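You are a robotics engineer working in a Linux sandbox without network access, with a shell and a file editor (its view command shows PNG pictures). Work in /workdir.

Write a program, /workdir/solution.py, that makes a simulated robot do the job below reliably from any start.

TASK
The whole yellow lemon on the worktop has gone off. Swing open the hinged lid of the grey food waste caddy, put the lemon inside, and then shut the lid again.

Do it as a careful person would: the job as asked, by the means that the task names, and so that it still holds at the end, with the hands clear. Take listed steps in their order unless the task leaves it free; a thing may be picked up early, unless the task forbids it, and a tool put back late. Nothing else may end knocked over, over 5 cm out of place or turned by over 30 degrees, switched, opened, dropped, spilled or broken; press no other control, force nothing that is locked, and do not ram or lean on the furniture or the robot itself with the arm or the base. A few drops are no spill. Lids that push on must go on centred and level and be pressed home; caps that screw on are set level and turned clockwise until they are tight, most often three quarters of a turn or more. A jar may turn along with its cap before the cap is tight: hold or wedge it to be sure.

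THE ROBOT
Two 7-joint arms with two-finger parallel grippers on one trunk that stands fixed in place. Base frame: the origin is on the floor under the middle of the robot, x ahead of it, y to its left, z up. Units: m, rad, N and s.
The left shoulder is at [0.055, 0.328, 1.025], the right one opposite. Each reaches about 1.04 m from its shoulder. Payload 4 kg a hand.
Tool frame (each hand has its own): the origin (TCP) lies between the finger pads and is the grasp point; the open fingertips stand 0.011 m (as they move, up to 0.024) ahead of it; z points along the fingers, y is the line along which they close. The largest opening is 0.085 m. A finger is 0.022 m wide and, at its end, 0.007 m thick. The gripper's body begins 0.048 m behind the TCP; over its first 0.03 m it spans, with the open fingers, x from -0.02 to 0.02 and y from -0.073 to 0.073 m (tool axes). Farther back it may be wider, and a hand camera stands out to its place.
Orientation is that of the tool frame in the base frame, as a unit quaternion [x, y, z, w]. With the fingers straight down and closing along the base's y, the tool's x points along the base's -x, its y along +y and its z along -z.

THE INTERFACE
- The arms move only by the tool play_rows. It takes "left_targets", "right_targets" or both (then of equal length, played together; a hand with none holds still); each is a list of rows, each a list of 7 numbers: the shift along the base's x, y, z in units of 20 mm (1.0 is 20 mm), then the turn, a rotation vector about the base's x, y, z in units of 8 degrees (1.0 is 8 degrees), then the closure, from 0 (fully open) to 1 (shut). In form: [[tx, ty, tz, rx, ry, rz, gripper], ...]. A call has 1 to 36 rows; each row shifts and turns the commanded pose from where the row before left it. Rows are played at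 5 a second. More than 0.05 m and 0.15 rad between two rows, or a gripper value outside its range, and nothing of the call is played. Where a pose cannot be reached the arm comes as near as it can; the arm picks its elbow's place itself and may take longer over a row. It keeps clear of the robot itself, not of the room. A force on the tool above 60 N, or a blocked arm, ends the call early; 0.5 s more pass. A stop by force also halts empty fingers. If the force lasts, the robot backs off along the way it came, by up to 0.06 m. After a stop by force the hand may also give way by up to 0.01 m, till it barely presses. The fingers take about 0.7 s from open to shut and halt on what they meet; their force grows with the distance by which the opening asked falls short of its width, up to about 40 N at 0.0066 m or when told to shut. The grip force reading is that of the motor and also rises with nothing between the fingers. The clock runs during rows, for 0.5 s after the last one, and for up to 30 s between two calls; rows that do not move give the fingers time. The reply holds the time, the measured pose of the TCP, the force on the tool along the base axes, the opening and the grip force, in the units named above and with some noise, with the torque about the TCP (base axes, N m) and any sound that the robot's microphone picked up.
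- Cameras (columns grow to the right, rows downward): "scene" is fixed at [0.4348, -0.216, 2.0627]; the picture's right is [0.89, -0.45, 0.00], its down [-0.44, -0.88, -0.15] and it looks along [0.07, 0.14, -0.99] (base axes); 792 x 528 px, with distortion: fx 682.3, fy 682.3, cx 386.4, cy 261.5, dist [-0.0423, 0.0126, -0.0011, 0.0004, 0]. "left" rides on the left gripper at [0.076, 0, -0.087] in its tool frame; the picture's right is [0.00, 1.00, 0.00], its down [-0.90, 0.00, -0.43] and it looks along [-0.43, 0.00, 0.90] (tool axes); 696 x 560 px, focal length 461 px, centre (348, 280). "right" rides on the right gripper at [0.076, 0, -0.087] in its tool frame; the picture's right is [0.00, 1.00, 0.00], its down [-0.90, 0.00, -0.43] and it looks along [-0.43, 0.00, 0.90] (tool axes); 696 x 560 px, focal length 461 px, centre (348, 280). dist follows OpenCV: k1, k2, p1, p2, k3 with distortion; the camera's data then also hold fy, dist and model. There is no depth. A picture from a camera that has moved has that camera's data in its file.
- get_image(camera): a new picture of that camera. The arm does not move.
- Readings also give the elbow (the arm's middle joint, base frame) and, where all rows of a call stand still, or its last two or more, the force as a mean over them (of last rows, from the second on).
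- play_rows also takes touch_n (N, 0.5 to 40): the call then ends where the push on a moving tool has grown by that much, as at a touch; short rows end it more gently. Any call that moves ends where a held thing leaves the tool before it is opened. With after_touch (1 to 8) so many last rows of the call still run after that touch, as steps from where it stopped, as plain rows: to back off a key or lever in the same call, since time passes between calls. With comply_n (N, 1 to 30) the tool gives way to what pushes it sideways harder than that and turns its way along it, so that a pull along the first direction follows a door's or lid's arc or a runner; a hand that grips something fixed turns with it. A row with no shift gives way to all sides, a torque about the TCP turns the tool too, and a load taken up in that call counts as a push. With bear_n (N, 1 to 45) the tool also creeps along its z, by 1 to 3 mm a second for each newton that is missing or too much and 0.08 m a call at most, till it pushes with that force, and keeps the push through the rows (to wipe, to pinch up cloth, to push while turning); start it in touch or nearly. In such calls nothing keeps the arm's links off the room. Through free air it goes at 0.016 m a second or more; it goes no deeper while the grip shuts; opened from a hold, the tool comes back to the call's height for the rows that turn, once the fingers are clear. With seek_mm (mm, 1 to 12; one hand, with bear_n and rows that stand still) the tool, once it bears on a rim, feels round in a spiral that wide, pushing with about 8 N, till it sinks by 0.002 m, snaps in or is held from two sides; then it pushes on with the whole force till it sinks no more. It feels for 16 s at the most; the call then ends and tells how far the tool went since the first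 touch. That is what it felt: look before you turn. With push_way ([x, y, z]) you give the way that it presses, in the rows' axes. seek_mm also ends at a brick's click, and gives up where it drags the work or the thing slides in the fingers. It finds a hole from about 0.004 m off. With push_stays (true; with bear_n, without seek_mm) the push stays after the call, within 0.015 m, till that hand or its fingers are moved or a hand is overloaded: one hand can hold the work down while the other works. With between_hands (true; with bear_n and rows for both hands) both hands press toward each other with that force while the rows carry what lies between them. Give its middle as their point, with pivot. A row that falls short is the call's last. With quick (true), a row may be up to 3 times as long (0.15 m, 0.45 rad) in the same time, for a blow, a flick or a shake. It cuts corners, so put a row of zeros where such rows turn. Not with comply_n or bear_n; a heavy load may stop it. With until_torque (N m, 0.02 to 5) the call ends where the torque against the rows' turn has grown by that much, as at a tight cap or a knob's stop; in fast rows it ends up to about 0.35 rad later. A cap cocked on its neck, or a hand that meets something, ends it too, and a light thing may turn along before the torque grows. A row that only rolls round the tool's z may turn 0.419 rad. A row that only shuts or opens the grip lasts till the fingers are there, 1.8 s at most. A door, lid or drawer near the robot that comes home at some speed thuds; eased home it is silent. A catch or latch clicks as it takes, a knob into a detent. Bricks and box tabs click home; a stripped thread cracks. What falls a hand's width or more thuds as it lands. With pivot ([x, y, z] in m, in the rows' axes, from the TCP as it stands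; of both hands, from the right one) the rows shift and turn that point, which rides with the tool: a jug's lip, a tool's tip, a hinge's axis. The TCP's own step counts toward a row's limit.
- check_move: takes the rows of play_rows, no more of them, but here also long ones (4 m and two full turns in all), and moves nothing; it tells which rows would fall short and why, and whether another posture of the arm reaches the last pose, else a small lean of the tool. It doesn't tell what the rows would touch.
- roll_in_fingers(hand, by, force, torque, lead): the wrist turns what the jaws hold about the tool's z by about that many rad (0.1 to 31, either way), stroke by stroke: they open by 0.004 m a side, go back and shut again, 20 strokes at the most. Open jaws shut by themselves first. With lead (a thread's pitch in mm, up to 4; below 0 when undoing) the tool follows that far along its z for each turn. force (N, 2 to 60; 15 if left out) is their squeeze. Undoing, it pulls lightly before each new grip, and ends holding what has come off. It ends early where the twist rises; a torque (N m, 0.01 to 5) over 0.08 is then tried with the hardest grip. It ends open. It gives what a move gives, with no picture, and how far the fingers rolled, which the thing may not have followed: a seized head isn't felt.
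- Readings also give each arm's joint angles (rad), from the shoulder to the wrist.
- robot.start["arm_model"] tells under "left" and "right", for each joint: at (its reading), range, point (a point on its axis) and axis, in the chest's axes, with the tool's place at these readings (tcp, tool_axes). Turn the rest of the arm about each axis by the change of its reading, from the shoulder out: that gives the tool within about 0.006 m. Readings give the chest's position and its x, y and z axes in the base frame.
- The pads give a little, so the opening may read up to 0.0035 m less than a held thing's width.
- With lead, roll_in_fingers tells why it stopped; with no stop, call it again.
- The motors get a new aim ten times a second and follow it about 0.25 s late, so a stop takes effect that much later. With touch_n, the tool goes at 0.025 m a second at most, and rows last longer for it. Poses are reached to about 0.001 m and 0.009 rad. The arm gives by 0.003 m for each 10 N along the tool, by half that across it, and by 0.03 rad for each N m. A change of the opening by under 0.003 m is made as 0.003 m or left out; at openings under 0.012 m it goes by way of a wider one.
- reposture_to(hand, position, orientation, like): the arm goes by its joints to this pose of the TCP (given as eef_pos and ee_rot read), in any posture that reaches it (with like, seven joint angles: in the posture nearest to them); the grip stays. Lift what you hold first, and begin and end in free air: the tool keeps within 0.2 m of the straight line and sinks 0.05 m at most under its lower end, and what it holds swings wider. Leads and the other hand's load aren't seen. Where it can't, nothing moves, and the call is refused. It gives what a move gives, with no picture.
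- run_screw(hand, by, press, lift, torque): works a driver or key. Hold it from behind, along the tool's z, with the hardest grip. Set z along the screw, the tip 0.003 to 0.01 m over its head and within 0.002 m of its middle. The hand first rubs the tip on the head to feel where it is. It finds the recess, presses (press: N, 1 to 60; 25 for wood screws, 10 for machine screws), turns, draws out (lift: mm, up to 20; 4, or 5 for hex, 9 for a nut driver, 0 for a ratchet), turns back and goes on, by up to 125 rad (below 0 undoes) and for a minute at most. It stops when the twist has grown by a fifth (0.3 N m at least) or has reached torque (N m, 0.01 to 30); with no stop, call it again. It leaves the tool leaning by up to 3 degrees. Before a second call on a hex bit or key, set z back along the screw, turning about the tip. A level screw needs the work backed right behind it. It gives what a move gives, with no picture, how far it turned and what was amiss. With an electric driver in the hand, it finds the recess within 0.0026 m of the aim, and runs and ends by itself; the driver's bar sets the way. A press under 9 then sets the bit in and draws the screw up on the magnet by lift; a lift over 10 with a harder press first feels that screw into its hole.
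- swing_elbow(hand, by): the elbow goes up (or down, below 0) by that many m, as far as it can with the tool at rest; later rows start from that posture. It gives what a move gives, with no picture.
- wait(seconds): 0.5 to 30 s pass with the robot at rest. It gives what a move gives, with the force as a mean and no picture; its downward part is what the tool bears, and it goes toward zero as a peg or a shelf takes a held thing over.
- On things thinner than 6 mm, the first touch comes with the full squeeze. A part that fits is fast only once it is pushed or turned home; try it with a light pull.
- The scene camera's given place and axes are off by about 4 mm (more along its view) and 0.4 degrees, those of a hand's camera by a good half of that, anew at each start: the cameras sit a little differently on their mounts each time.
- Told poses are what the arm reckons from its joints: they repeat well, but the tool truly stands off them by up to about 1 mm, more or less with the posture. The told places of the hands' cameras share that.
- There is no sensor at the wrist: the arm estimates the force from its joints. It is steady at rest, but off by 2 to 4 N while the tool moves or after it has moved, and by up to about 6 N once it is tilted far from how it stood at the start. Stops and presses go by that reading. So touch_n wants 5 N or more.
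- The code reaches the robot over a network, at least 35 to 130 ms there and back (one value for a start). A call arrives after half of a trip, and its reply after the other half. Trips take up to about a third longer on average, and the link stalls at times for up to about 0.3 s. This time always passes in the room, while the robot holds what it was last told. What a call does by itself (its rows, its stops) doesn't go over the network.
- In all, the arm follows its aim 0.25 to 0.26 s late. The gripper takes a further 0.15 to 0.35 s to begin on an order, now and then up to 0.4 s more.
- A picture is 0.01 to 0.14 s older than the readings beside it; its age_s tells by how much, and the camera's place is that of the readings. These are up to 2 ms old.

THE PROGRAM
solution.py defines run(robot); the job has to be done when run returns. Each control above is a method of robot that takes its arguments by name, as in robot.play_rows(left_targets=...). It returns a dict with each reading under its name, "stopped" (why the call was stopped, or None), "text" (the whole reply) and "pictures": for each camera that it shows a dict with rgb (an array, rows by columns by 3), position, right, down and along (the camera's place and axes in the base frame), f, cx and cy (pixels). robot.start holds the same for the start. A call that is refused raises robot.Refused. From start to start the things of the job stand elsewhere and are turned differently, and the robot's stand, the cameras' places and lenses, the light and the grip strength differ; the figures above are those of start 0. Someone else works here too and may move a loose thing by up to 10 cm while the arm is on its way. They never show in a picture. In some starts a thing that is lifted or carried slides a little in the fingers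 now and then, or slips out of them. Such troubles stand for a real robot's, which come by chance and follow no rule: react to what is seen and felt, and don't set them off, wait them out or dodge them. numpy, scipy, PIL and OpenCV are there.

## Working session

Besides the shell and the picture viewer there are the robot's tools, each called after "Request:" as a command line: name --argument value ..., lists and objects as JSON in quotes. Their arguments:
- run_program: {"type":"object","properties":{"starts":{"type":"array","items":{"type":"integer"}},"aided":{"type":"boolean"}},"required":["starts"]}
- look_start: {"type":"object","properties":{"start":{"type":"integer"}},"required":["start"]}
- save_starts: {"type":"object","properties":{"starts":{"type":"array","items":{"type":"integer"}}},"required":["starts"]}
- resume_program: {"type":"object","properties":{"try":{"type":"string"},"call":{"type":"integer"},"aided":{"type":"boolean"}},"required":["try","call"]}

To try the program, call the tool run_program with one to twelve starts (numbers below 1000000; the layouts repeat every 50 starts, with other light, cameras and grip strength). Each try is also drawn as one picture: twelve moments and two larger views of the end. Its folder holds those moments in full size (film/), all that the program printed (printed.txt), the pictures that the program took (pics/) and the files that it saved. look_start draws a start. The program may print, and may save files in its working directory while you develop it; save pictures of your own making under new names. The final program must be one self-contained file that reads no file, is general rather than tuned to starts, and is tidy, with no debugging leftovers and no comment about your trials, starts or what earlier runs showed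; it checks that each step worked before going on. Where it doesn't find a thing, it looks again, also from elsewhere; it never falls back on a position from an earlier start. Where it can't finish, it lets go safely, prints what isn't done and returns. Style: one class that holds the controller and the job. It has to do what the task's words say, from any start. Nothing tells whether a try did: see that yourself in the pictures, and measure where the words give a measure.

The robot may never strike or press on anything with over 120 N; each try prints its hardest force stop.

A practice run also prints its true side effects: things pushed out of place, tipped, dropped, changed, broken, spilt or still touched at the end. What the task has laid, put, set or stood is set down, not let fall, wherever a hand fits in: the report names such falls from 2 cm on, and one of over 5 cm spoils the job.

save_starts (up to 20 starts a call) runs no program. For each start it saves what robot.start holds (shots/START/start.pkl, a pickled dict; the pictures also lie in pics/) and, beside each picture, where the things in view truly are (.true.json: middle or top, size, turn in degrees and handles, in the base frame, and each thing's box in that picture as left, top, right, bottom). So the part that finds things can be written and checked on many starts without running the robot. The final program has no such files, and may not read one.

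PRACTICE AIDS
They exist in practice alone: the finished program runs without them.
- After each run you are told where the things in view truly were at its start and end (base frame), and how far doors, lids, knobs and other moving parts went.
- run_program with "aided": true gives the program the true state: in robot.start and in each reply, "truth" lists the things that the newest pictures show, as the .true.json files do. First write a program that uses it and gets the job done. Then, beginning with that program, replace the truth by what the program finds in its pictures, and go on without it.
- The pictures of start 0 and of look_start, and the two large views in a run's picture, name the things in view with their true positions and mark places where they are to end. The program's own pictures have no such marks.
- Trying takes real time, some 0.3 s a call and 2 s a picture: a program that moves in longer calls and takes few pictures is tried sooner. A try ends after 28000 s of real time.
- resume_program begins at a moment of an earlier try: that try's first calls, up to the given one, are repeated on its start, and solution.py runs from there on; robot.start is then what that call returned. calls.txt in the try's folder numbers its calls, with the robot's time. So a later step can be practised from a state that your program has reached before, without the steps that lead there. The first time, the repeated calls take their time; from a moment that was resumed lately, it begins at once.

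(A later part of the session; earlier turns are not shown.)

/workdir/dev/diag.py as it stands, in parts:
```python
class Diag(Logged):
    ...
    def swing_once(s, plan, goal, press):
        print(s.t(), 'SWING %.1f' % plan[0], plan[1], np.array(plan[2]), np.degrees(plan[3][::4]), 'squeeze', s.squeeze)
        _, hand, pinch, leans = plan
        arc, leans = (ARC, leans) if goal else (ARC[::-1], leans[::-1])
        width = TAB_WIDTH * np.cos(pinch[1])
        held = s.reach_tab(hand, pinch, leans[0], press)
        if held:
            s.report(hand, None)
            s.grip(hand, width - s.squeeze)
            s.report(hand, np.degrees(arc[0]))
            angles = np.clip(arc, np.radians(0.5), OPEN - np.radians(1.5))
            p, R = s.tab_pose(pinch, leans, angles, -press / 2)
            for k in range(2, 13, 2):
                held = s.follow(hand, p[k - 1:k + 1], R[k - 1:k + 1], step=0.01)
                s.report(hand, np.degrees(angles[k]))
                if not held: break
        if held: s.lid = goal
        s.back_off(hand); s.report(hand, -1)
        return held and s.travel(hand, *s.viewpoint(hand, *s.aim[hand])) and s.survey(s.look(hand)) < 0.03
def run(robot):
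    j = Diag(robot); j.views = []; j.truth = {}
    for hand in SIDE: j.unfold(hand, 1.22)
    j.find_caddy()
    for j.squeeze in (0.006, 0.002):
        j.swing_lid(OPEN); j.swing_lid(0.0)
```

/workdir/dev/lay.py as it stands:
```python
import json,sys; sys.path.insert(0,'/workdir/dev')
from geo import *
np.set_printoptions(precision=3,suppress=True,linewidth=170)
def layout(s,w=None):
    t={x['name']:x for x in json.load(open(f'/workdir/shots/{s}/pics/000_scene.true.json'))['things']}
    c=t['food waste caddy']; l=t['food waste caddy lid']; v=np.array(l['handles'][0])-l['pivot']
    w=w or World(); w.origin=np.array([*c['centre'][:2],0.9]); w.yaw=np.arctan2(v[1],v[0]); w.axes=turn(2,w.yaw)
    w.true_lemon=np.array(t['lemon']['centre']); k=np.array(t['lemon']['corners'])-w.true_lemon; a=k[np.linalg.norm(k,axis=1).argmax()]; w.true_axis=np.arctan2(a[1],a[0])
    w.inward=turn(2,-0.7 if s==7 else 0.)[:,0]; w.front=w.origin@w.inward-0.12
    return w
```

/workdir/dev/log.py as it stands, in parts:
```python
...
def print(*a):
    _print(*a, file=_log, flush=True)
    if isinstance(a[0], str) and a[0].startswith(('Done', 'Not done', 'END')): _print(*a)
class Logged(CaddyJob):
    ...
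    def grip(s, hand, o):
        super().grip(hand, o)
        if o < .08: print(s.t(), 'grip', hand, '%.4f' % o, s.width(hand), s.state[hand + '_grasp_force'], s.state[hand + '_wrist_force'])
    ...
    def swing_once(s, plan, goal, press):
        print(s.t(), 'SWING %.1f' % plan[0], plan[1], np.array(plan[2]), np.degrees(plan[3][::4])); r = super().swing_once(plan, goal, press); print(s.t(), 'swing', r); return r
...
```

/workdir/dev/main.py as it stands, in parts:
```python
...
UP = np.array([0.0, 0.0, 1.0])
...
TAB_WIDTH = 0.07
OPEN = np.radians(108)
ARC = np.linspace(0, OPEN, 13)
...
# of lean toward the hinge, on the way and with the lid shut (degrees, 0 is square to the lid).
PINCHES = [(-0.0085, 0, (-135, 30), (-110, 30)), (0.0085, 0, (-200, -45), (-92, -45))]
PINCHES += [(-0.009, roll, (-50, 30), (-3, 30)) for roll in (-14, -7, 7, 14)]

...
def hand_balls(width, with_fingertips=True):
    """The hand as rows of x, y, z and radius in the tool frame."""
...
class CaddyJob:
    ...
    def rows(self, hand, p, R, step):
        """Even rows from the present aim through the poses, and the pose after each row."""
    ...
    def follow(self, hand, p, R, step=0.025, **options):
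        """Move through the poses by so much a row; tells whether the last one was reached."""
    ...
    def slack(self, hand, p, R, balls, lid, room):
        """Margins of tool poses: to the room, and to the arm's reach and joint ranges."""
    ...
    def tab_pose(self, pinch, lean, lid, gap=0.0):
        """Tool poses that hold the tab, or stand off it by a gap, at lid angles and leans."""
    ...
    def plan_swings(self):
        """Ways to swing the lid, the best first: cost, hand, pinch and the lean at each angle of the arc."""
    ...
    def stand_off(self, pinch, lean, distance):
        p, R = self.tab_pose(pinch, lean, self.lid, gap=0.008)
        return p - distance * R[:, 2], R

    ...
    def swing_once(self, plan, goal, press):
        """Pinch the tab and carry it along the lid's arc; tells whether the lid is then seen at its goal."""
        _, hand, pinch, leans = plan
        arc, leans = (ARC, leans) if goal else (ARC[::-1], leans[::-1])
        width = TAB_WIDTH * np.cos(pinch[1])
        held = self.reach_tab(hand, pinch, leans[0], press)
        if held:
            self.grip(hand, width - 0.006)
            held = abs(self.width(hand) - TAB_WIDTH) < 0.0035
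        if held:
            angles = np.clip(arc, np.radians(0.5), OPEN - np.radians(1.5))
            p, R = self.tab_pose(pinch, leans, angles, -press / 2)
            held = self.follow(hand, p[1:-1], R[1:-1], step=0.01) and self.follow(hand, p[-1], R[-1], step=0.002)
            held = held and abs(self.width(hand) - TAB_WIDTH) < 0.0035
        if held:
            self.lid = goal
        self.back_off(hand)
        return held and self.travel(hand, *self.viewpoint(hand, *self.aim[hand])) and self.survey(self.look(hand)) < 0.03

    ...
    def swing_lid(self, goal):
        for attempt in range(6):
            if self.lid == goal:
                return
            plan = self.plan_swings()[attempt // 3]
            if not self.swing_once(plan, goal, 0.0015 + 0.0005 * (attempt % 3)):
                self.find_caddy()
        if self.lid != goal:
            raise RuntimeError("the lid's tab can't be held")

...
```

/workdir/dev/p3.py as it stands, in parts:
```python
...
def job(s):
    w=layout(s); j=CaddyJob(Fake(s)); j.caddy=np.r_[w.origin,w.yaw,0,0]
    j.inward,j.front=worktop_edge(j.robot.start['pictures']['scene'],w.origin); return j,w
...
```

```bash
cd /workdir; grep -E '!!|\.\. ' runs/017_start16/log.txt | cut -c1-420; for s in 29 1; do echo == $s; cut -c1-170 runs/017_start$s/log.txt | grep -E 'plan|SWING|##|!!' | sed 's/ F \[.*//' ; done; cd dev; python3 - <<'E'
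from p3 import *
np.set_printoptions(precision=3,suppress=True)
for s,d in((18,(.007,-.063)),(7,(.034,.068)),(16,(.065,-.032))):
    j,w=job(s); d=np.r_[d,0]; print(s,'inward',d@j.inward,'along',d@np.cross(UP,j.inward),'depth before',w.origin@j.inward-j.front)
for s in range(30):
    j,w=job(s); print(s,'ang %3.0f'%np.degrees(np.arctan2(*j.inward[1::-1])),'front %.2f'%j.front,'caddy depth %.3f'%(w.origin@j.inward-j.front),'along %.2f'%(w.origin@np.cross(UP,j.inward)),'rel yaw %4.0f'%((np.degrees(w.yaw-np.arctan2(*j.inward[1::-1]))+180)%360-180),'lemon depth %.3f'%(w.true_lemon@j.inward-j.front),'along %.2f'%(w.true_lemon@np.cross(UP,j.inward)))
E
```

```text
 65.6   !! right None [('right hand out of reach, approached as far as the arm can', 'row 5 (row 5: joint 4 at its end (1 is at the shoulder); short by 0.008 m and 0.017 rad)'), ("right joints allow a turn about the tool's z of", [2.793, -3.316])] [-0.4, 0.9, 1.0] [-5.6   -0.55   5.231] 0.021 [0.353, 1.016, -0.375, 0.042, 0.513, 1.566, -0.264]
 68.2   !! right None [('right hand out of reach, approached as far as the arm can', 'row 6 (row 6: joint 4 at its end (1 is at the shoulder); short by 0.005 m and 0.017 rad)'), ("right joints allow a turn about the tool's z of", [2.793, -3.316])] [-0.6, 1.0, 0.8] [-9.777 -1.059 10.677] 0.014 [0.354, 1.045, -0.155, 0.035, 0.297, 1.545, -0.258]
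 70.5   !! right None [('right hand out of reach, approached as far as the arm can', 'row 2 (row 2: joint 4 at its end (1 is at the shoulder); short by 0.005 m and 0.0 rad)'), ("right joints allow a turn about the tool's z of", [2.793, -3.316])] [-2.7, 0.2, 1.9] [ 11.463  -0.352 -27.149] 0.012 [0.349, 1.051, -0.157, 0.028, 0.295, 1.536, -0.255]
 98.3   !! right None [('right hand out of reach, approached as far as the arm can', 'row 5 (row 5: joint 4 at its end (1 is at the shoulder); short by 0.006 m and 0.017 rad)'), ("right joints allow a turn about the tool's z of", [2.793, -3.316])] [0.2, 0.7, 1.3] [-4.312 -0.537  4.048] 0.022 [0.354, 1.014, -0.202, 0.042, 0.339, 1.564, -0.258]
101.3   !! right None [('right hand out of reach, approached as far as the arm can', 'row 7 (row 7: joint 4 at its end (1 is at the shoulder); short by 0.005 m and 0.017 rad)'), ("right joints allow a turn about the tool's z of", [2.793, -3.316])] [-0.5, -0.3, 1.7] [-7.08  -1.233  6.103] 0.013 [0.354, 1.051, 0.077, 0.028, 0.063, 1.546, -0.244]
103.8   !! right None [('right hand out of reach, approached as far as the arm can', 'row 2 (row 2: joint 4 at its end (1 is at the shoulder); short by 0.005 m and 0.0 rad)'), ("right joints allow a turn about the tool's z of", [2.793, -3.142])] [1.1, 0.4, 0.5] [ 10.331  -0.515 -26.364] 0.009 [0.353, 1.047, 0.12, 0.037, 0.019, 1.532, -0.243]
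197.6   !! right None [('right hand out of reach, approached as far as the arm can', 'row 3 (row 3: joint 4 at its end (1 is at the shoulder); short by 0.005 m and 0.017 rad)'), ("right joints allow a turn about the tool's z of", [2.793, -3.316])] [1.0, 1.3, 1.3] [-13.063  -1.094  17.375] 0.006 [0.37, 1.023, 0.649, 0.033, -0.489, 1.581, -0.26]
200.2   !! right None [('right hand out of reach, approached as far as the arm can', 'row 2 (row 2: joint 4 at its end (1 is at the shoulder); short by 0.005 m and 0.0 rad)'), ("right joints allow a turn about the tool's z of", [2.793, -3.316])] [-0.7, 1.0, -0.1] [ 10.216   0.696 -27.44 ] 0.009 [0.372, 1.021, 0.665, 0.042, -0.504, 1.567, -0.257]
230.7   !! right None [('right hand out of reach, approached as far as the arm can', 'row 3 (row 3: joint 4 at its end (1 is at the shoulder); short by 0.005 m and 0.017 rad)'), ("right joints allow a turn about the tool's z of", [2.793, -3.316])] [-1.2, -0.3, 1.1] [-11.742  -0.141  16.033] 0.008 [0.377, 1.025, 0.846, 0.033, -0.679, 1.585, -0.26]
233.3   !! right None [('right hand out of reach, approached as far as the arm can', 'row 2 (row 2: joint 4 at its end (1 is at the shoulder); short by 0.005 m and 0.0 rad)'), ("right joints allow a turn about the tool's z of", [2.793, -3.316])] [-0.3, 1.0, 0.5] [ 10.704  -0.527 -27.66 ] 0.009 [0.368, 1.03, 0.845, 0.023, -0.684, 1.581, -0.26]
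263.8   !! right None [('right hand out of reach, approached as far as the arm can', 'row 1 (row 1: joint 4 at its end (1 is at the shoulder); short by 0.006 m and 0.017 rad)'), ("right joints allow a turn about the tool's z of", [2.793, -3.316])] [-0.9, 0.1, 0.1] [-16.825  -1.107  24.222] 0.008 [0.372, 1.009, 0.616, 0.04, -0.459, 1.592, -0.257]
266.2   !! right None [('right hand out of reach, approached as far as the arm can', 'row 2 (row 2: joint 4 at its end (1 is at the shoulder); short by 0.005 m and 0.0 rad)'), ("right joints allow a turn about the tool's z of", [2.793, -3.316])] [0.3, 0.8, -1.5] [ 10.873   0.141 -28.181] 0.009 [0.372, 1.007, 0.628, 0.051, -0.471, 1.574, -0.253]
== 29
 20.4 SWING 0.9 right [ 0.009  0.    -1.   ] [ -67.5 -107.5 -147.5 -185. ] squeeze 0.006
 35.8 plan   0.0 lid  -0.0 caddy d [0. 0. 0.] yaw 0.0 tilt 0 tab in tool [-12.5   1.2  10.4] w 0.0853 0.0
 38.3 plan   0.0 lid  -0.0 caddy d [-3. -0.  0.] yaw -1.0 tilt 0 tab in tool [-12.1   0.4  14. ] w 0.0698 17.7
 40.4 plan  18.0 lid  17.8 caddy d [-2.  0.  0.] yaw -1.0 tilt 0 tab in tool [-11.6  -0.4  12.7] w 0.0698 18.1
 42.6 plan  36.0 lid  35.6 caddy d [-3. -0.  0.] yaw -1.0 tilt 0 tab in tool [-11.1  -0.4  12. ] w 0.0698 17.8
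 44.9 plan  54.0 lid  53.6 caddy d [-3. -1.  0.] yaw -1.0 tilt 0 tab in tool [-10.6   0.1  11.2] w 0.0698 18.0
 47.1 plan  72.0 lid  71.5 caddy d [-3. -1.  0.] yaw -1.0 tilt 0 tab in tool [-9.6 -0.3 11.2] w 0.0698 17.6
 49.3 plan  90.0 lid  89.2 caddy d [-3. -1.  0.] yaw -1.0 tilt 0 tab in tool [-8.5 -0.3 10.8] w 0.0698 18.2
 51.2 plan 106.5 lid 105.7 caddy d [-3. -1.  0.] yaw -1.0 tilt 0 tab in tool [-8.4  0.1 10.2] w 0.0698 17.6
 56.5 plan  -1.0 lid 108.0 caddy d [-3. -1.  0.] yaw 0.0 tilt 0 tab in tool [-16.2  -0.2  98.9] w 0.0853 0.2
 59.7 SWING 0.9 right [0.009 0.    1.   ] [ -72.5 -112.5 -152.5 -187.5] squeeze 0.006
 77.4 plan   0.0 lid 108.0 caddy d [0. 0. 0.] yaw 0.0 tilt 0 tab in tool [ 6.1  0.1 16.2] w 0.0853 0.1
 79.4 plan 108.0 lid 108.0 caddy d [0. 0. 0.] yaw 0.0 tilt 0 tab in tool [ 6.4  0.2 16.3] w 0.0698 17.9
 81.6 plan  90.0 lid  90.2 caddy d [-1. -0. -0.] yaw 0.0 tilt 0 tab in tool [ 5.6 -0.2 16.2] w 0.0698 18.5
 83.7 plan  72.0 lid  72.6 caddy d [0. 0. 0.] yaw -1.0 tilt 0 tab in tool [ 5.8  0.1 15.8] w 0.0698 18.2
 85.8 plan  54.0 lid  54.8 caddy d [ 2. -0.  0.] yaw -1.0 tilt 0 tab in tool [ 6.3 -0.1 16.1] w 0.0698 17.9
 88.0 plan  36.0 lid  36.7 caddy d [ 1. -1.  0.] yaw -1.0 tilt 0 tab in tool [ 5.1 -0.1 15.7] w 0.0698 17.6
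 90.1 plan  18.0 lid  17.9 caddy d [-0. -0.  1.] yaw -1.0 tilt 1 tab in tool [ 4.3  0.  15.7] w 0.0698 18.0
 92.1   ## heard: thud
 92.1 plan   0.5 lid   0.5 caddy d [-1. -0.  1.] yaw -1.0 tilt 1 tab in tool [ 4.1  0.1 15.6] w 0.0698 17.5
 97.3 plan  -1.0 lid  -0.0 caddy d [ 1. -1.  0.] yaw -1.0 tilt 0 tab in tool [  7.6   1.1 101.2] w 0.0853 0.0
 99.5 SWING 0.9 right [0.009 0.    1.   ] [ -72.5 -112.5 -152.5 -187.5] squeeze 0.002
110.0 plan   0.0 lid  -0.0 caddy d [0. 0. 0.] yaw 0.0 tilt 0 tab in tool [11.7  1.3  8.8] w 0.0853 0.1
111.7 plan   0.0 lid  -0.0 caddy d [-3. -0. -0.] yaw 1.0 tilt 0 tab in tool [11.   0.3 13. ] w 0.0698 17.8
113.9 plan  18.0 lid  18.0 caddy d [-3. -0. -0.] yaw 1.0 tilt 0 tab in tool [10.1  0.5 11.7] w 0.0698 17.6
116.0 plan  36.0 lid  35.8 caddy d [-3. -0. -0.] yaw 1.0 tilt 0 tab in tool [ 9.7 -0.2 11.8] w 0.0698 16.8
118.1 plan  54.0 lid  54.0 caddy d [-3. -0. -0.] yaw 1.0 tilt 0 tab in tool [ 9.1 -0.2 12.2] w 0.0698 17.6
120.2 plan  72.0 lid  71.9 caddy d [-2.  0. -0.] yaw 1.0 tilt 0 tab in tool [ 8.5 -0.2 11. ] w 0.0698 17.9
123.1 plan  90.0 lid  90.3 caddy d [-2.  0.  1.] yaw 1.0 tilt 0 tab in tool [ 7.2 -0.1 11.7] w 0.0698 18.2
125.8 plan 106.5 lid 104.0 caddy d [-9.  1. -0.] yaw 1.0 tilt 0 tab in tool [ 7.  -0.7 10.6] w 0.0698 17.9
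131.2 plan  -1.0 lid 108.0 caddy d [-9.  1. -0.] yaw 1.0 tilt 0 tab in tool [ 15.4  -0.1 104.6] w 0.0853 0.1
134.2 SWING 0.9 right [0.009 0.    1.   ] [ -72.5 -112.5 -152.5 -187.5] squeeze 0.002
145.8 plan   0.0 lid 108.0 caddy d [0. 0. 0.] yaw 0.0 tilt 0 tab in tool [ 5.5 -0.6 14.2] w 0.0853 0.0
147.9 plan 108.0 lid 108.0 caddy d [-0.  1. -0.] yaw 1.0 tilt 0 tab in tool [ 5.8 -0.1 15.6] w 0.0698 18.1
150.1 plan  90.0 lid  90.1 caddy d [-0.  1. -0.] yaw 1.0 tilt 0 tab in tool [ 6.6 -0.  15.5] w 0.0698 17.1
152.2 plan  72.0 lid  72.4 caddy d [0. 0. 0.] yaw 0.0 tilt 0 tab in tool [ 5.   0.2 15.2] w 0.0698 17.6
154.3 plan  54.0 lid  54.5 caddy d [0. 0. 0.] yaw 0.0 tilt 0 tab in tool [ 5.7 -0.1 14.3] w 0.0698 17.0
156.6 plan  36.0 lid  36.3 caddy d [0. 0. 0.] yaw 0.0 tilt 0 tab in tool [ 5.1  0.4 14.5] w 0.0698 18.2
158.9 plan  18.0 lid  18.0 caddy d [-1. -0.  1.] yaw 0.0 tilt 1 tab in tool [ 4.9 -0.4 14.6] w 0.0698 18.1
160.8   ## heard: thud
160.8 plan   0.5 lid   0.3 caddy d [-1. -0.  1.] yaw 0.0 tilt 1 tab in tool [ 4.5  0.2 14.5] w 0.0698 17.9
165.9 plan  -1.0 lid  -0.0 caddy d [ 1. -1.  0.] yaw 0.0 tilt 0 tab in tool [  7.2   0.4 100.5] w 0.0853 0.1
== 1
 20.6 SWING 1.6 right [-0.009  0.244  1.   ] [12.5 12.5 12.5 12.5] squeeze 0.006
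 36.9 plan   0.0 lid  -0.0 caddy d [0. 0. 0.] yaw 0.0 tilt 0 tab in tool [-6.5  1.6  5.7] w 0.0852 0.0
 39.2 plan   0.0 lid  -0.0 caddy d [0. 0. 0.] yaw 0.0 tilt 0 tab in tool [-6.7  1.6  6.1] w 0.0696 26.1
 41.5 plan  18.0 lid  18.0 caddy d [2. 1. 0.] yaw -1.0 tilt 0 tab in tool [-6.2  1.5  5.9] w 0.0696 26.2
 43.7 plan  36.0 lid  36.0 caddy d [ 2. -0.  0.] yaw -1.0 tilt 0 tab in tool [-6.6  1.2  6.7] w 0.0696 26.3
 46.7 plan  54.0 lid  54.2 caddy d [ 3. -0.  0.] yaw -1.0 tilt 0 tab in tool [-7.1  1.1  6.7] w 0.0696 26.1
 48.9 plan  72.0 lid  73.2 caddy d [5. 0. 1.] yaw -1.0 tilt 0 tab in tool [-7.3  1.8  8. ] w 0.0696 26.3
 51.1 plan  90.0 lid  91.7 caddy d [6. 0. 1.] yaw -1.0 tilt 1 tab in tool [-7.2  0.4  7.3] w 0.0696 25.8
 54.1 plan 106.5 lid 103.4 caddy d [-8. -3. -0.] yaw -1.0 tilt 0 tab in tool [-8.3  1.2  7.6] w 0.0696 26.1
 59.0 plan  -1.0 lid 108.0 caddy d [-9. -4. -0.] yaw 0.0 tilt 0 tab in tool [-10.8   6.9  68.5] w 0.0852 0.1
 61.5 SWING 1.4 right [-0.009  0.244 -1.   ] [10. 10. 10. 10.] squeeze 0.006
 78.5 plan   0.0 lid 108.0 caddy d [0. 0. 0.] yaw 0.0 tilt 0 tab in tool [ 7.6 -1.9  6. ] w 0.0852 0.1
 80.8 plan 108.0 lid 108.0 caddy d [0. 0. 0.] yaw 0.0 tilt 0 tab in tool [ 7.7 -0.4  6.3] w 0.0696 26.3
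 83.1 plan  90.0 lid  90.2 caddy d [ 1. -1. -0.] yaw 0.0 tilt 0 tab in tool [ 8.4 -1.   6.6] w 0.0696 26.1
 85.4 plan  72.0 lid  72.1 caddy d [-0. -1. -0.] yaw 0.0 tilt 0 tab in tool [ 7.7 -1.1  6.7] w 0.0696 26.1
 87.7 plan  54.0 lid  53.9 caddy d [-0. -1. -0.] yaw 0.0 tilt 0 tab in tool [ 7.2 -1.2  6.7] w 0.0696 26.2
 90.7 plan  36.0 lid  35.7 caddy d [-1. -1. -0.] yaw 0.0 tilt 0 tab in tool [ 7.  -0.8  6.1] w 0.0696 26.0
 93.0 plan  18.0 lid  17.8 caddy d [-1. -1. -0.] yaw 0.0 tilt 0 tab in tool [ 6.7 -1.4  5.9] w 0.0696 26.0
 95.4   ## heard: thud
 95.4 plan   0.5 lid   0.2 caddy d [-1. -1. -0.] yaw 0.0 tilt 0 tab in tool [ 7.4 -1.2  5. ] w 0.0696 25.9
100.3 plan  -1.0 lid  -0.0 caddy d [-1. -1. -0.] yaw 0.0 tilt 0 tab in tool [15.3 -1.3 84.4] w 0.0852 0.1
102.4 SWING 1.3 right [-0.009  0.244  1.   ] [10. 10. 10. 10.] squeeze 0.002
118.9 plan   0.0 lid  -0.0 caddy d [0. 0. 0.] yaw 0.0 tilt 0 tab in tool [-5.7  1.2  6.7] w 0.0852 0.0
121.0 plan   0.0 lid  -0.0 caddy d [-1.  0.  0.] yaw 0.0 tilt 0 tab in tool [-6.2  1.4  7.5] w 0.0696 15.7
123.2 plan  18.0 lid  17.9 caddy d [ 1. -0. -0.] yaw 0.0 tilt 0 tab in tool [-5.9  1.1  6.8] w 0.0696 15.2
126.2 plan  36.0 lid  36.1 caddy d [ 3. -0. -0.] yaw 0.0 tilt 0 tab in tool [-6.3  1.4  8.2] w 0.0696 15.8
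128.4 plan  54.0 lid  54.3 caddy d [ 3. -0. -0.] yaw 0.0 tilt 0 tab in tool [-6.7  1.3  8.5] w 0.0696 15.8
130.6 plan  72.0 lid  72.6 caddy d [ 5. -1. -0.] yaw 0.0 tilt 0 tab in tool [-7.1  1.1  8.7] w 0.0696 15.9
133.0 plan  90.0 lid  91.6 caddy d [4. 0. 1.] yaw 0.0 tilt 1 tab in tool [-7.6  1.3  8.6] w 0.0696 15.9
135.4 plan 106.5 lid 103.0 caddy d [-8. -3.  0.] yaw -1.0 tilt 0 tab in tool [-7.4  0.4  8.8] w 0.0696 15.7
141.1 plan  -1.0 lid 108.0 caddy d [-10.  -4.   0.] yaw 0.0 tilt 0 tab in tool [-12.9   4.9  69.5] w 0.0852 0.0
145.6 SWING 1.4 right [-0.009  0.244  1.   ] [10. 10. 10. 10.] squeeze 0.002
155.6 plan   0.0 lid 108.0 caddy d [0. 0. 0.] yaw 0.0 tilt 0 tab in tool [-7.8  2.1  7.2] w 0.0852 0.0
157.4 plan 108.0 lid 107.8 caddy d [0. 0. 0.] yaw 0.0 tilt 0 tab in tool [-8.3  1.3  8.4] w 0.0696 17.3
159.6 plan  90.0 lid  89.7 caddy d [0. 0. 0.] yaw 0.0 tilt 0 tab in tool [-7.5  0.6  8. ] w 0.0696 17.5
162.0 plan  72.0 lid  71.8 caddy d [0. 0. 0.] yaw 0.0 tilt 0 tab in tool [-7.4  1.1  8.1] w 0.0696 17.6
164.2 plan  54.0 lid  53.6 caddy d [-1. -1. -0.] yaw 0.0 tilt 0 tab in tool [-6.8  1.2  7.2] w 0.0696 17.2
166.6 plan  36.0 lid  35.5 caddy d [-2. -2. -0.] yaw 0.0 tilt 0 tab in tool [-6.7  0.9  7.4] w 0.0696 17.4
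169.0 plan  18.0 lid  17.5 caddy d [-2. -2. -0.] yaw 0.0 tilt 0 tab in tool [-6.5  1.   7.3] w 0.0696 17.7
171.2   ## heard: thud
171.2 plan   0.5 lid   0.0 caddy d [-2. -2. -0.] yaw 0.0 tilt 0 tab in tool [-7.3  0.6  6.3] w 0.0696 17.6
176.7 plan  -1.0 lid  -0.0 caddy d [-2. -2. -0.] yaw 0.0 tilt 0 tab in tool [-15.7   0.7  84.1] w 0.0852 0.0
18 inward 0.007 along -0.063 depth before 0.10499999999999998
7 inward -0.025296721827422368 along 0.07169432240272595 depth before 0.16500000000000004
16 inward 0.065 along -0.032 depth before 0.11499999999999999
0 ang   0 front 0.45 caddy depth 0.125 along -0.19 rel yaw   28 lemon depth 0.076 along 0.05
1 ang  -2 front 0.57 caddy depth 0.155 along -0.30 rel yaw  -81 lemon depth 0.045 along 0.20
2 ang   0 front 0.51 caddy depth 0.135 along 0.06 rel yaw  -93 lemon depth 0.092 along 0.30
3 ang   0 front 0.51 caddy depth 0.095 along -0.21 rel yaw -155 lemon depth 0.206 along 0.25
4 ang   0 front 0.51 caddy depth 0.155 along -0.24 rel yaw -135 lemon depth 0.217 along 0.18
5 ang   0 front 0.46 caddy depth 0.125 along -0.31 rel yaw  -59 lemon depth 0.080 along 0.22
6 ang   0 front 0.50 caddy depth 0.105 along -0.36 rel yaw  143 lemon depth 0.099 along 0.11
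7 ang -46 front 0.51 caddy depth 0.165 along -0.06 rel yaw  100 lemon depth 0.119 along 0.32
8 ang   0 front 0.56 caddy depth 0.115 along -0.26 rel yaw -160 lemon depth 0.137 along 0.10
9 ang  -2 front 0.51 caddy depth 0.175 along -0.39 rel yaw  -81 lemon depth 0.117 along 0.09
10 ang   0 front 0.45 caddy depth 0.165 along -0.09 rel yaw  143 lemon depth 0.100 along 0.35
11 ang   0 front 0.44 caddy depth 0.125 along -0.12 rel yaw -139 lemon depth 0.163 along 0.33
12 ang   0 front 0.46 caddy depth 0.125 along -0.25 rel yaw  -62 lemon depth 0.031 along 0.14
13 ang   0 front 0.50 caddy depth 0.135 along -0.20 rel yaw   48 lemon depth 0.154 along 0.27
14 ang   0 front 0.46 caddy depth 0.095 along -0.28 rel yaw  -91 lemon depth 0.066 along 0.04
15 ang   0 front 0.46 caddy depth 0.095 along -0.26 rel yaw  -68 lemon depth 0.043 along 0.32
16 ang   0 front 0.54 caddy depth 0.115 along -0.07 rel yaw    9 lemon depth 0.144 along 0.11
17 ang   0 front 0.57 caddy depth 0.075 along -0.15 rel yaw  -12 lemon depth 0.050 along 0.31
18 ang   0 front 0.50 caddy depth 0.105 along -0.20 rel yaw  -75 lemon depth 0.210 along 0.09
19 ang   0 front 0.45 caddy depth 0.125 along -0.26 rel yaw  -74 lemon depth 0.051 along 0.17
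20 ang   0 front 0.51 caddy depth 0.145 along -0.12 rel yaw  -49 lemon depth 0.066 along 0.08
21 ang   0 front 0.51 caddy depth 0.135 along -0.15 rel yaw  -42 lemon depth 0.184 along 0.33
22 ang   0 front 0.46 caddy depth 0.145 along 0.01 rel yaw  162 lemon depth 0.076 along 0.39
23 ang   0 front 0.56 caddy depth 0.145 along -0.22 rel yaw -155 lemon depth 0.172 along 0.39
24 ang   0 front 0.52 caddy depth 0.145 along -0.24 rel yaw -129 lemon depth 0.149 along 0.41
25 ang   0 front 0.45 caddy depth 0.115 along -0.27 rel yaw   24 lemon depth 0.089 along 0.06
26 ang   0 front 0.51 caddy depth 0.185 along -0.22 rel yaw    4 lemon depth 0.086 along 0.04
27 ang   0 front 0.55 caddy depth 0.095 along -0.36 rel yaw   83 lemon depth 0.153 along 0.12
28 ang   0 front 0.52 caddy depth 0.145 along -0.29 rel yaw   26 lemon depth 0.119 along 0.35
29 ang   0 front 0.49 caddy depth 0.175 along -0.31 rel yaw  158 lemon depth 0.092 along 0.19
```

```bash
cd /workdir/dev; cat > p6.py <<'E'
from p3 import *
np.set_printoptions(precision=2,suppress=True,linewidth=200)
rng=np.random.default_rng(1); j,w=job(0); j.inward=np.array([1.,0,0]); bad=0; N=int(sys.argv[1]); rows=[]
for k in range(N):
    j.front=rng.uniform(.44,.58); j.caddy=np.array([j.front+rng.uniform(.075,.195),rng.uniform(-.45,.1),.9,rng.uniform(-np.pi,np.pi),0,0])
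    p=j.plan_swings()[0]; P,R=j.tab_pose(p[2],p[3],ARC); sl=j.slack(p[1],P,R,hand_balls(.075,False),ARC,.01)
    if sl.min()<0.15 or p[0]>4: bad+=sl.min()<0; rows.append((np.degrees(j.caddy[3]),'%s %4.0f cost %5.1f %s %s %s min %.2f@%d arc %d'%(j.caddy[:2],np.degrees(j.caddy[3]),p[0],p[1],np.array(p[2]),np.degrees(p[3][::4]),sl.min(),sl.min(0).argmin(),sl.min(1).argmin())))
for r in sorted(rows): print(r[1])
print(bad,N)
E
time python3 p6.py 400
```

```text
[ 0.69 -0.45] -104 cost   6.0 right [-0.01  0.24  1.  ] [17.5 17.5 22.5 22.5] min 0.41@1 arc 9
[ 0.74 -0.38] -102 cost  26.8 right [ 0.01  0.   -1.  ] [ -90.  -167.5 -192.5 -200. ] min -0.60@1 arc 0
[ 0.74 -0.15]  -80 cost 110.6 right [ 0.01  0.   -1.  ] [ -90. -170. -200. -200.] min -1.43@1 arc 0
[ 0.76 -0.09]  -80 cost 103.5 left [-0.01  0.24  1.  ] [30.  27.5 12.5 12.5] min -1.92@1 arc 0
[ 0.72 -0.12]  -76 cost  67.6 left [-0.01  0.24  1.  ] [30.  22.5 10.  10. ] min -1.52@1 arc 0
[ 0.75 -0.19]  -73 cost  10.1 right [-0.01  0.24  1.  ] [25. 25. 25. 25.] min 0.28@1 arc 5
[ 0.77 -0.08]  -70 cost 100.3 left [-0.01  0.24  1.  ] [30.  25.  10.   7.5] min -1.99@1 arc 0
[0.75 0.09]  -60 cost   6.4 left [-0.01  0.24  1.  ] [30.  15.   7.5  7.5] min 0.17@1 arc 0
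[0.72 0.05]  -52 cost   7.6 left [-0.01  0.24  1.  ] [30.  15.   0.  -7.5] min 0.25@1 arc 0
[0.73 0.09]  -48 cost   8.0 left [-0.01  0.24  1.  ] [ 30.   12.5  -2.5 -12.5] min 0.15@1 arc 0
[0.74 0.08]  -38 cost  17.7 left [-0.01  0.24  1.  ] [ 30.  10. -15. -45.] min -0.33@1 arc 0
[ 0.76 -0.2 ]  -26 cost   5.4 right [-0.01  0.12  1.  ] [30.  15.   5.   2.5] min 0.02@1 arc 0
[ 0.7  -0.04]  -14 cost   4.9 right [-0.01  0.12  1.  ] [30. 15.  5.  5.] min 0.11@1 arc 0
[ 0.67 -0.03]  -13 cost   3.3 right [-0.01  0.    1.  ] [ 30.   12.5 -17.5 -47.5] min 0.02@1 arc 0
[0.74 0.03]  -10 cost  27.3 left [-0.01 -0.12  1.  ] [ 30.   12.5 -12.5 -42.5] min -0.86@1 arc 0
[ 0.71 -0.07]    0 cost   5.7 right [-0.01  0.12  1.  ] [ 30.   12.5  -2.5 -20. ] min 0.15@1 arc 0
[ 0.68 -0.02]    1 cost   5.4 right [-0.01  0.12  1.  ] [ 30.   12.5  -2.5 -15. ] min 0.16@1 arc 0
[ 0.75 -0.09]    8 cost  19.8 right [-0.01  0.12  1.  ] [ 30.   12.5 -15.  -45. ] min -0.56@1 arc 0
[ 0.67 -0.02]   15 cost   2.8 right [-0.01  0.    1.  ] [ 30.    7.5 -22.5 -55. ] min 0.11@1 arc 0
[ 0.71 -0.06]   16 cost   6.0 right [-0.01  0.    1.  ] [ 30.    7.5 -22.5 -52.5] min -0.11@1 arc 0
[ 0.75 -0.18]   30 cost   9.5 right [-0.01 -0.12  1.  ] [ 30.   12.5  -7.5 -37.5] min -0.13@1 arc 0
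[0.75 0.06]   32 cost   6.4 left [-0.01 -0.24  1.  ] [30.  15.  12.5 12.5] min 0.03@1 arc 0
[ 0.71 -0.01]   47 cost   8.1 left [-0.01 -0.24  1.  ] [30.  25.  17.5 17.5] min 0.13@1 arc 0
[ 0.68 -0.02]   57 cost   4.9 right [-0.01 -0.12  1.  ] [30.  12.5  0.  -7.5] min 0.29@1 arc 0
[ 0.75 -0.06]   63 cost  14.1 right [-0.01 -0.24  1.  ] [30.  15.   7.5  7.5] min -0.29@1 arc 0
[ 0.71 -0.09]   65 cost   4.2 right [-0.01 -0.12  1.  ] [30. 15. 10. 10.] min 0.25@1 arc 0
[0.71 0.04]   66 cost  14.9 right [-0.01 -0.24  1.  ] [30.  15.   5.   2.5] min -0.30@1 arc 0
[ 0.74 -0.14]   85 cost   4.1 right [-0.01 -0.24  1.  ] [25.  17.5 12.5 12.5] min 0.36@1 arc 0
[ 0.74 -0.01]   93 cost   7.4 left [0.01 0.   1.  ] [ -90. -140. -180. -200.] min -0.21@1 arc 12
[ 0.74 -0.21]   96 cost   9.3 right [-0.01 -0.24  1.  ] [25. 25. 25. 25.] min 0.33@1 arc 6
13 400
real	0m37.508s
user	0m37.285s
sys	0m0.077s
```

```bash
cd /workdir/dev; python3 - <<'E'
s=open('main.py').read()
def rep(a,b):
    global s
    assert s.count(a)==1,(a,s.count(a))
    s=s.replace(a,b)
rep("(-0.0085, 0, (-135, 30), (-110, 30))","(-0.0085, 0, (-135, 42.5), (-110, 42.5))")
rep("(-0.009, roll, (-50, 30), (-3, 30))","(-0.009, roll, (-50, 42.5), (-3, 42.5))")
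rep("""        p, R = self.tab_pose(pinch, lean, self.lid, gap=0.008)
""","""        # Leaning a little more keeps the gap from costing any reach.
        p, R = self.tab_pose(pinch, lean + 0.07 * max(lean, 0), self.lid, gap=0.008)
""")
rep("""        width = TAB_WIDTH * np.cos(pinch[1])
""","")
rep("self.grip(hand, width - 0.006)","self.grip(hand, TAB_WIDTH - 0.0028)")
rep("angles = np.clip(arc, np.radians(0.5), OPEN - np.radians(1.5))","angles = np.interp(arc, ARC, ARC - np.radians(np.r_[0.6, np.zeros(len(ARC) - 2), 1.5]))")
rep("""        for attempt in range(6):
            if self.lid == goal:
                return
            plan = self.plan_swings()[attempt // 3]
            if not self.swing_once(plan, goal, 0.0015 + 0.0005 * (attempt % 3)):
""","""        for attempt in range(8):
            if self.lid == goal:
                return
            plans = self.plan_swings()
            plans = [plan for plan in plans if plan[0] < plans[0][0] + 6]
            if not self.swing_once(plans[attempt // 2 % len(plans)], goal, 0.0015 + 0.0005 * (attempt % 3)):
""")
open('main.py','w').write(s)
s=open('diag.py').read()
s=s.replace("s.grip(hand, width - s.squeeze)","s.grip(hand, TAB_WIDTH - 0.0028)").replace("angles = np.clip(arc, np.radians(0.5), OPEN - np.radians(1.5))","angles = np.interp(arc, ARC, ARC - np.radians(np.r_[0.6, np.zeros(len(ARC) - 2), 1.5]))")
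s=s.replace("held = s.follow(hand, p[k - 1:k + 1], R[k - 1:k + 1], step=0.01)","held = s.follow(hand, p[k - 1], R[k - 1], step=0.01) and s.follow(hand, p[k], R[k], step=0.01 if k < 12 else 0.002)")
s=s.replace("    for j.squeeze in (0.006, 0.002):\n","    for lean in (42.5, 37.5):\n        PINCHES[:] = [(a, r, (lo, hi), (lean - 1, lean + 1)) for a, r, (lo, hi), _ in PINCHES if hi > 0]\n")
open('diag.py','w').write(s)
E
python3 p6.py 400; cat main.py log.py diag.py > ../solution.py
```

```text
[ 0.69 -0.45] -104 cost   6.0 right [-0.01  0.24  1.  ] [17.5 17.5 22.5 22.5] min 0.41@1 arc 9
[ 0.74 -0.38] -102 cost  26.8 right [ 0.01  0.   -1.  ] [ -90.  -167.5 -192.5 -200. ] min -0.60@1 arc 0
[ 0.74 -0.15]  -80 cost  44.0 left [-0.01  0.24  1.  ] [42.5 30.  10.  10. ] min -0.90@1 arc 0
[ 0.76 -0.09]  -80 cost  35.9 left [-0.01  0.24  1.  ] [42.5 27.5 12.5 12.5] min -0.71@1 arc 0
[ 0.72 -0.12]  -76 cost  18.1 left [-0.01  0.24  1.  ] [42.5 22.5 10.  10. ] min -0.20@1 arc 0
[ 0.75 -0.19]  -73 cost  10.1 right [-0.01  0.24  1.  ] [25. 25. 25. 25.] min 0.28@1 arc 5
[ 0.77 -0.08]  -70 cost  30.2 left [-0.01  0.24  1.  ] [42.5 25.  10.   7.5] min -0.64@1 arc 0
[0.75 0.09]  -60 cost   5.8 left [-0.01  0.12  1.  ] [37.5 17.5  7.5  7.5] min 0.45@1 arc 0
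[0.74 0.08]  -38 cost   4.2 left [-0.01  0.    1.  ] [ 40.   12.5 -17.5 -55. ] min 0.56@1 arc 0
[0.74 0.03]  -10 cost   4.8 left [-0.01  0.    1.  ] [ 40.   15.  -15.  -52.5] min 0.33@1 arc 0
[0.75 0.06]   32 cost   6.2 left [-0.01 -0.24  1.  ] [32.5 15.  12.5 12.5] min 0.26@1 arc 0
[ 0.75 -0.06]   63 cost   7.5 right [-0.01 -0.12  1.  ] [40.  20.   7.5  7.5] min 0.24@1 arc 0
[ 0.71 -0.09]   65 cost   4.0 right [-0.01  0.    1.  ] [ 37.5  17.5 -12.5 -42.5] min 0.39@1 arc 0
[0.71 0.04]   66 cost   7.0 right [-0.01  0.    1.  ] [ 42.5  20.  -10.  -40. ] min 0.12@1 arc 0
[ 0.74 -0.14]   85 cost   4.1 right [-0.01 -0.24  1.  ] [25.  17.5 12.5 12.5] min 0.36@1 arc 0
[ 0.74 -0.01]   93 cost   7.4 left [0.01 0.   1.  ] [ -90. -140. -180. -200.] min -0.21@1 arc 12
[ 0.74 -0.21]   96 cost   9.3 right [-0.01 -0.24  1.  ] [25. 25. 25. 25.] min 0.33@1 arc 6
6 400
```

Request:
run_program --starts '[26,16,20,28]' --aided true

```text
start 26: the program ran to its end; ended at 245 s after 182 calls; force stops 0; side effects: none; picture: runs/018_start26/film.png
truly, at the start (base frame, m): food waste caddy lid middle [0.691, -0.221, 1.096], turned to -0.0 degrees (shut 0.0, open 108.0); lemon middle [0.592, 0.04, 0.928]; food waste caddy middle [0.691, -0.221, 0.995], turned 94.0 degrees; food waste caddy handle middle [0.597, -0.227, 1.053], turned to -94.0 degrees (shut -94.0, open 94.0)
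truly, at the end (base frame, m): food waste caddy lid middle [0.655, -0.16, 1.095], turned to -0.0 degrees (shut 0.0, open 108.0); lemon middle [0.592, 0.04, 0.928]; food waste caddy middle [0.654, -0.16, 0.994], turned 96.0 degrees; food waste caddy handle middle [0.561, -0.17, 1.053], turned to -94.0 degrees (shut -94.0, open 94.0)
truly, parts that move: food waste caddy lid turns from 0 (shut) to 108 (open) degrees: -0 at the start, -0 to 108 on the way, -0 at the end; food waste caddy handle turns from -94 (shut) to 94 (open) degrees: -94 at the start, -94 to -94 on the way, -94 at the end; tap lever turns from 0 (shut) to 24 (open) degrees: 0 at the start, 0 to 0 on the way, 0 at the end; spray head slides from 0 (shut) to 150 (open) mm: -0 at the start, -0 to -0 on the way, -0 at the end; tap spout turns from -29 (shut) to 75 (open) degrees: -29.3 at the start, -29.3 to -29.3 on the way, -29.3 at the end

start 16: the program ran to its end; ended at 191 s after 146 calls; force stops 0; side effects: none; picture: runs/018_start16/film.png
truly, at the start (base frame, m): food waste caddy lid middle [0.655, -0.069, 1.095], turned to -0.0 degrees (shut 0.0, open 108.0); lemon middle [0.683, 0.112, 0.928]; food waste caddy middle [0.654, -0.069, 0.994], turned 98.0 degrees; food waste caddy handle middle [0.561, -0.083, 1.053], turned to -94.0 degrees (shut -94.0, open 94.0)
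truly, at the end (base frame, m): food waste caddy lid middle [0.659, -0.066, 1.095], turned to -0.0 degrees (shut 0.0, open 108.0); lemon middle [0.683, 0.112, 0.928]; food waste caddy middle [0.658, -0.067, 0.994], turned 99.0 degrees; food waste caddy handle middle [0.566, -0.081, 1.053], turned to -94.0 degrees (shut -94.0, open 94.0); spray rocker middle [0.997, 0.016, 1.151], turned to 0.0 degrees (shut 12.0, open 0.0); pause button middle [1.006, 0.01, 1.177], slid to -0.0 (shut 0.003, open 0.0)
truly, parts that move: food waste caddy lid turns from 0 (shut) to 108 (open) degrees: -0 at the start, -0 to 108 on the way, -0 at the end; food waste caddy handle turns from -94 (shut) to 94 (open) degrees: -94 at the start, -94 to -94 on the way, -94 at the end; spray rocker turns from 12 (shut) to 0 (open) degrees: 0 at the start, 0 to 0 on the way, 0 at the end; pause button slides from 3 (shut) to 0 (open) mm: -0 at the start, -0 to -0 on the way, -0 at the end; spray head slides from 0 (shut) to 150 (open) mm: -0 at the start, -0 to -0 on the way, -0 at the end; tap spout turns from -29 (shut) to 75 (open) degrees: -29.3 at the start, -29.3 to -29.3 on the way, -29.3 at the end

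start 20: the program ran to its end; ended at 204 s after 147 calls; force stops 0; side effects: none; picture: runs/018_start20/film.png
truly, at the start (base frame, m): food waste caddy lid middle [0.654, -0.123, 1.095], turned to -0.0 degrees (shut 0.0, open 108.0); lemon middle [0.574, 0.077, 0.928]; food waste caddy middle [0.653, -0.122, 0.994], turned 41.0 degrees; food waste caddy handle middle [0.592, -0.051, 1.053], turned to -94.0 degrees (shut -94.0, open 94.0)
truly, at the end (base frame, m): food waste caddy lid middle [0.651, -0.115, 1.095], turned to -0.0 degrees (shut 0.0, open 108.0); lemon middle [0.574, 0.077, 0.928]
truly, parts that move: food waste caddy lid turns from 0 (shut) to 108 (open) degrees: -0 at the start, -0 to 108 on the way, -0 at the end; food waste caddy handle turns from -94 (shut) to 94 (open) degrees: -94 at the start, -94 to -94 on the way, -94 at the end; spray rocker turns from 12 (shut) to 0 (open) degrees: 0 at the start, 0 to 0 on the way, 0 at the end; pause button slides from 3 (shut) to 0 (open) mm: -0 at the start, -0 to -0 on the way, -0 at the end; spray head slides from 0 (shut) to 150 (open) mm: -0 at the start, -0 to -0 on the way, -0 at the end

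start 28: the program ran to its end; ended at 188 s after 145 calls; force stops 0; side effects: none; picture: runs/018_start28/film.png
truly, at the start (base frame, m): food waste caddy lid middle [0.667, -0.286, 1.095], turned to -0.0 degrees (shut 0.0, open 108.0); lemon middle [0.64, 0.354, 0.928]; food waste caddy middle [0.666, -0.286, 0.994], turned 116.0 degrees; food waste caddy handle middle [0.582, -0.327, 1.053], turned to -94.0 degrees (shut -94.0, open 94.0)
truly, at the end (base frame, m): food waste caddy lid middle [0.656, -0.291, 1.095], turned to -0.0 degrees (shut 0.0, open 108.0); lemon middle [0.64, 0.354, 0.928]; food waste caddy middle [0.655, -0.291, 0.994], turned 116.0 degrees; food waste caddy handle middle [0.571, -0.331, 1.053], turned to -94.0 degrees (shut -94.0, open 94.0); sponge middle [0.875, -0.29, 0.914]
truly, parts that move: food waste caddy lid turns from 0 (shut) to 108 (open) degrees: -0 at the start, -0 to 108 on the way, -0 at the end; food waste caddy handle turns from -94 (shut) to 94 (open) degrees: -94 at the start, -94 to -94 on the way, -94 at the end; spray head slides from 0 (shut) to 150 (open) mm: -0 at the start, -0 to -0 on the way, -0 at the end; spray rocker turns from 12 (shut) to 0 (open) degrees: 0 at the start, 0 to 0 on the way, 0 at the end
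```

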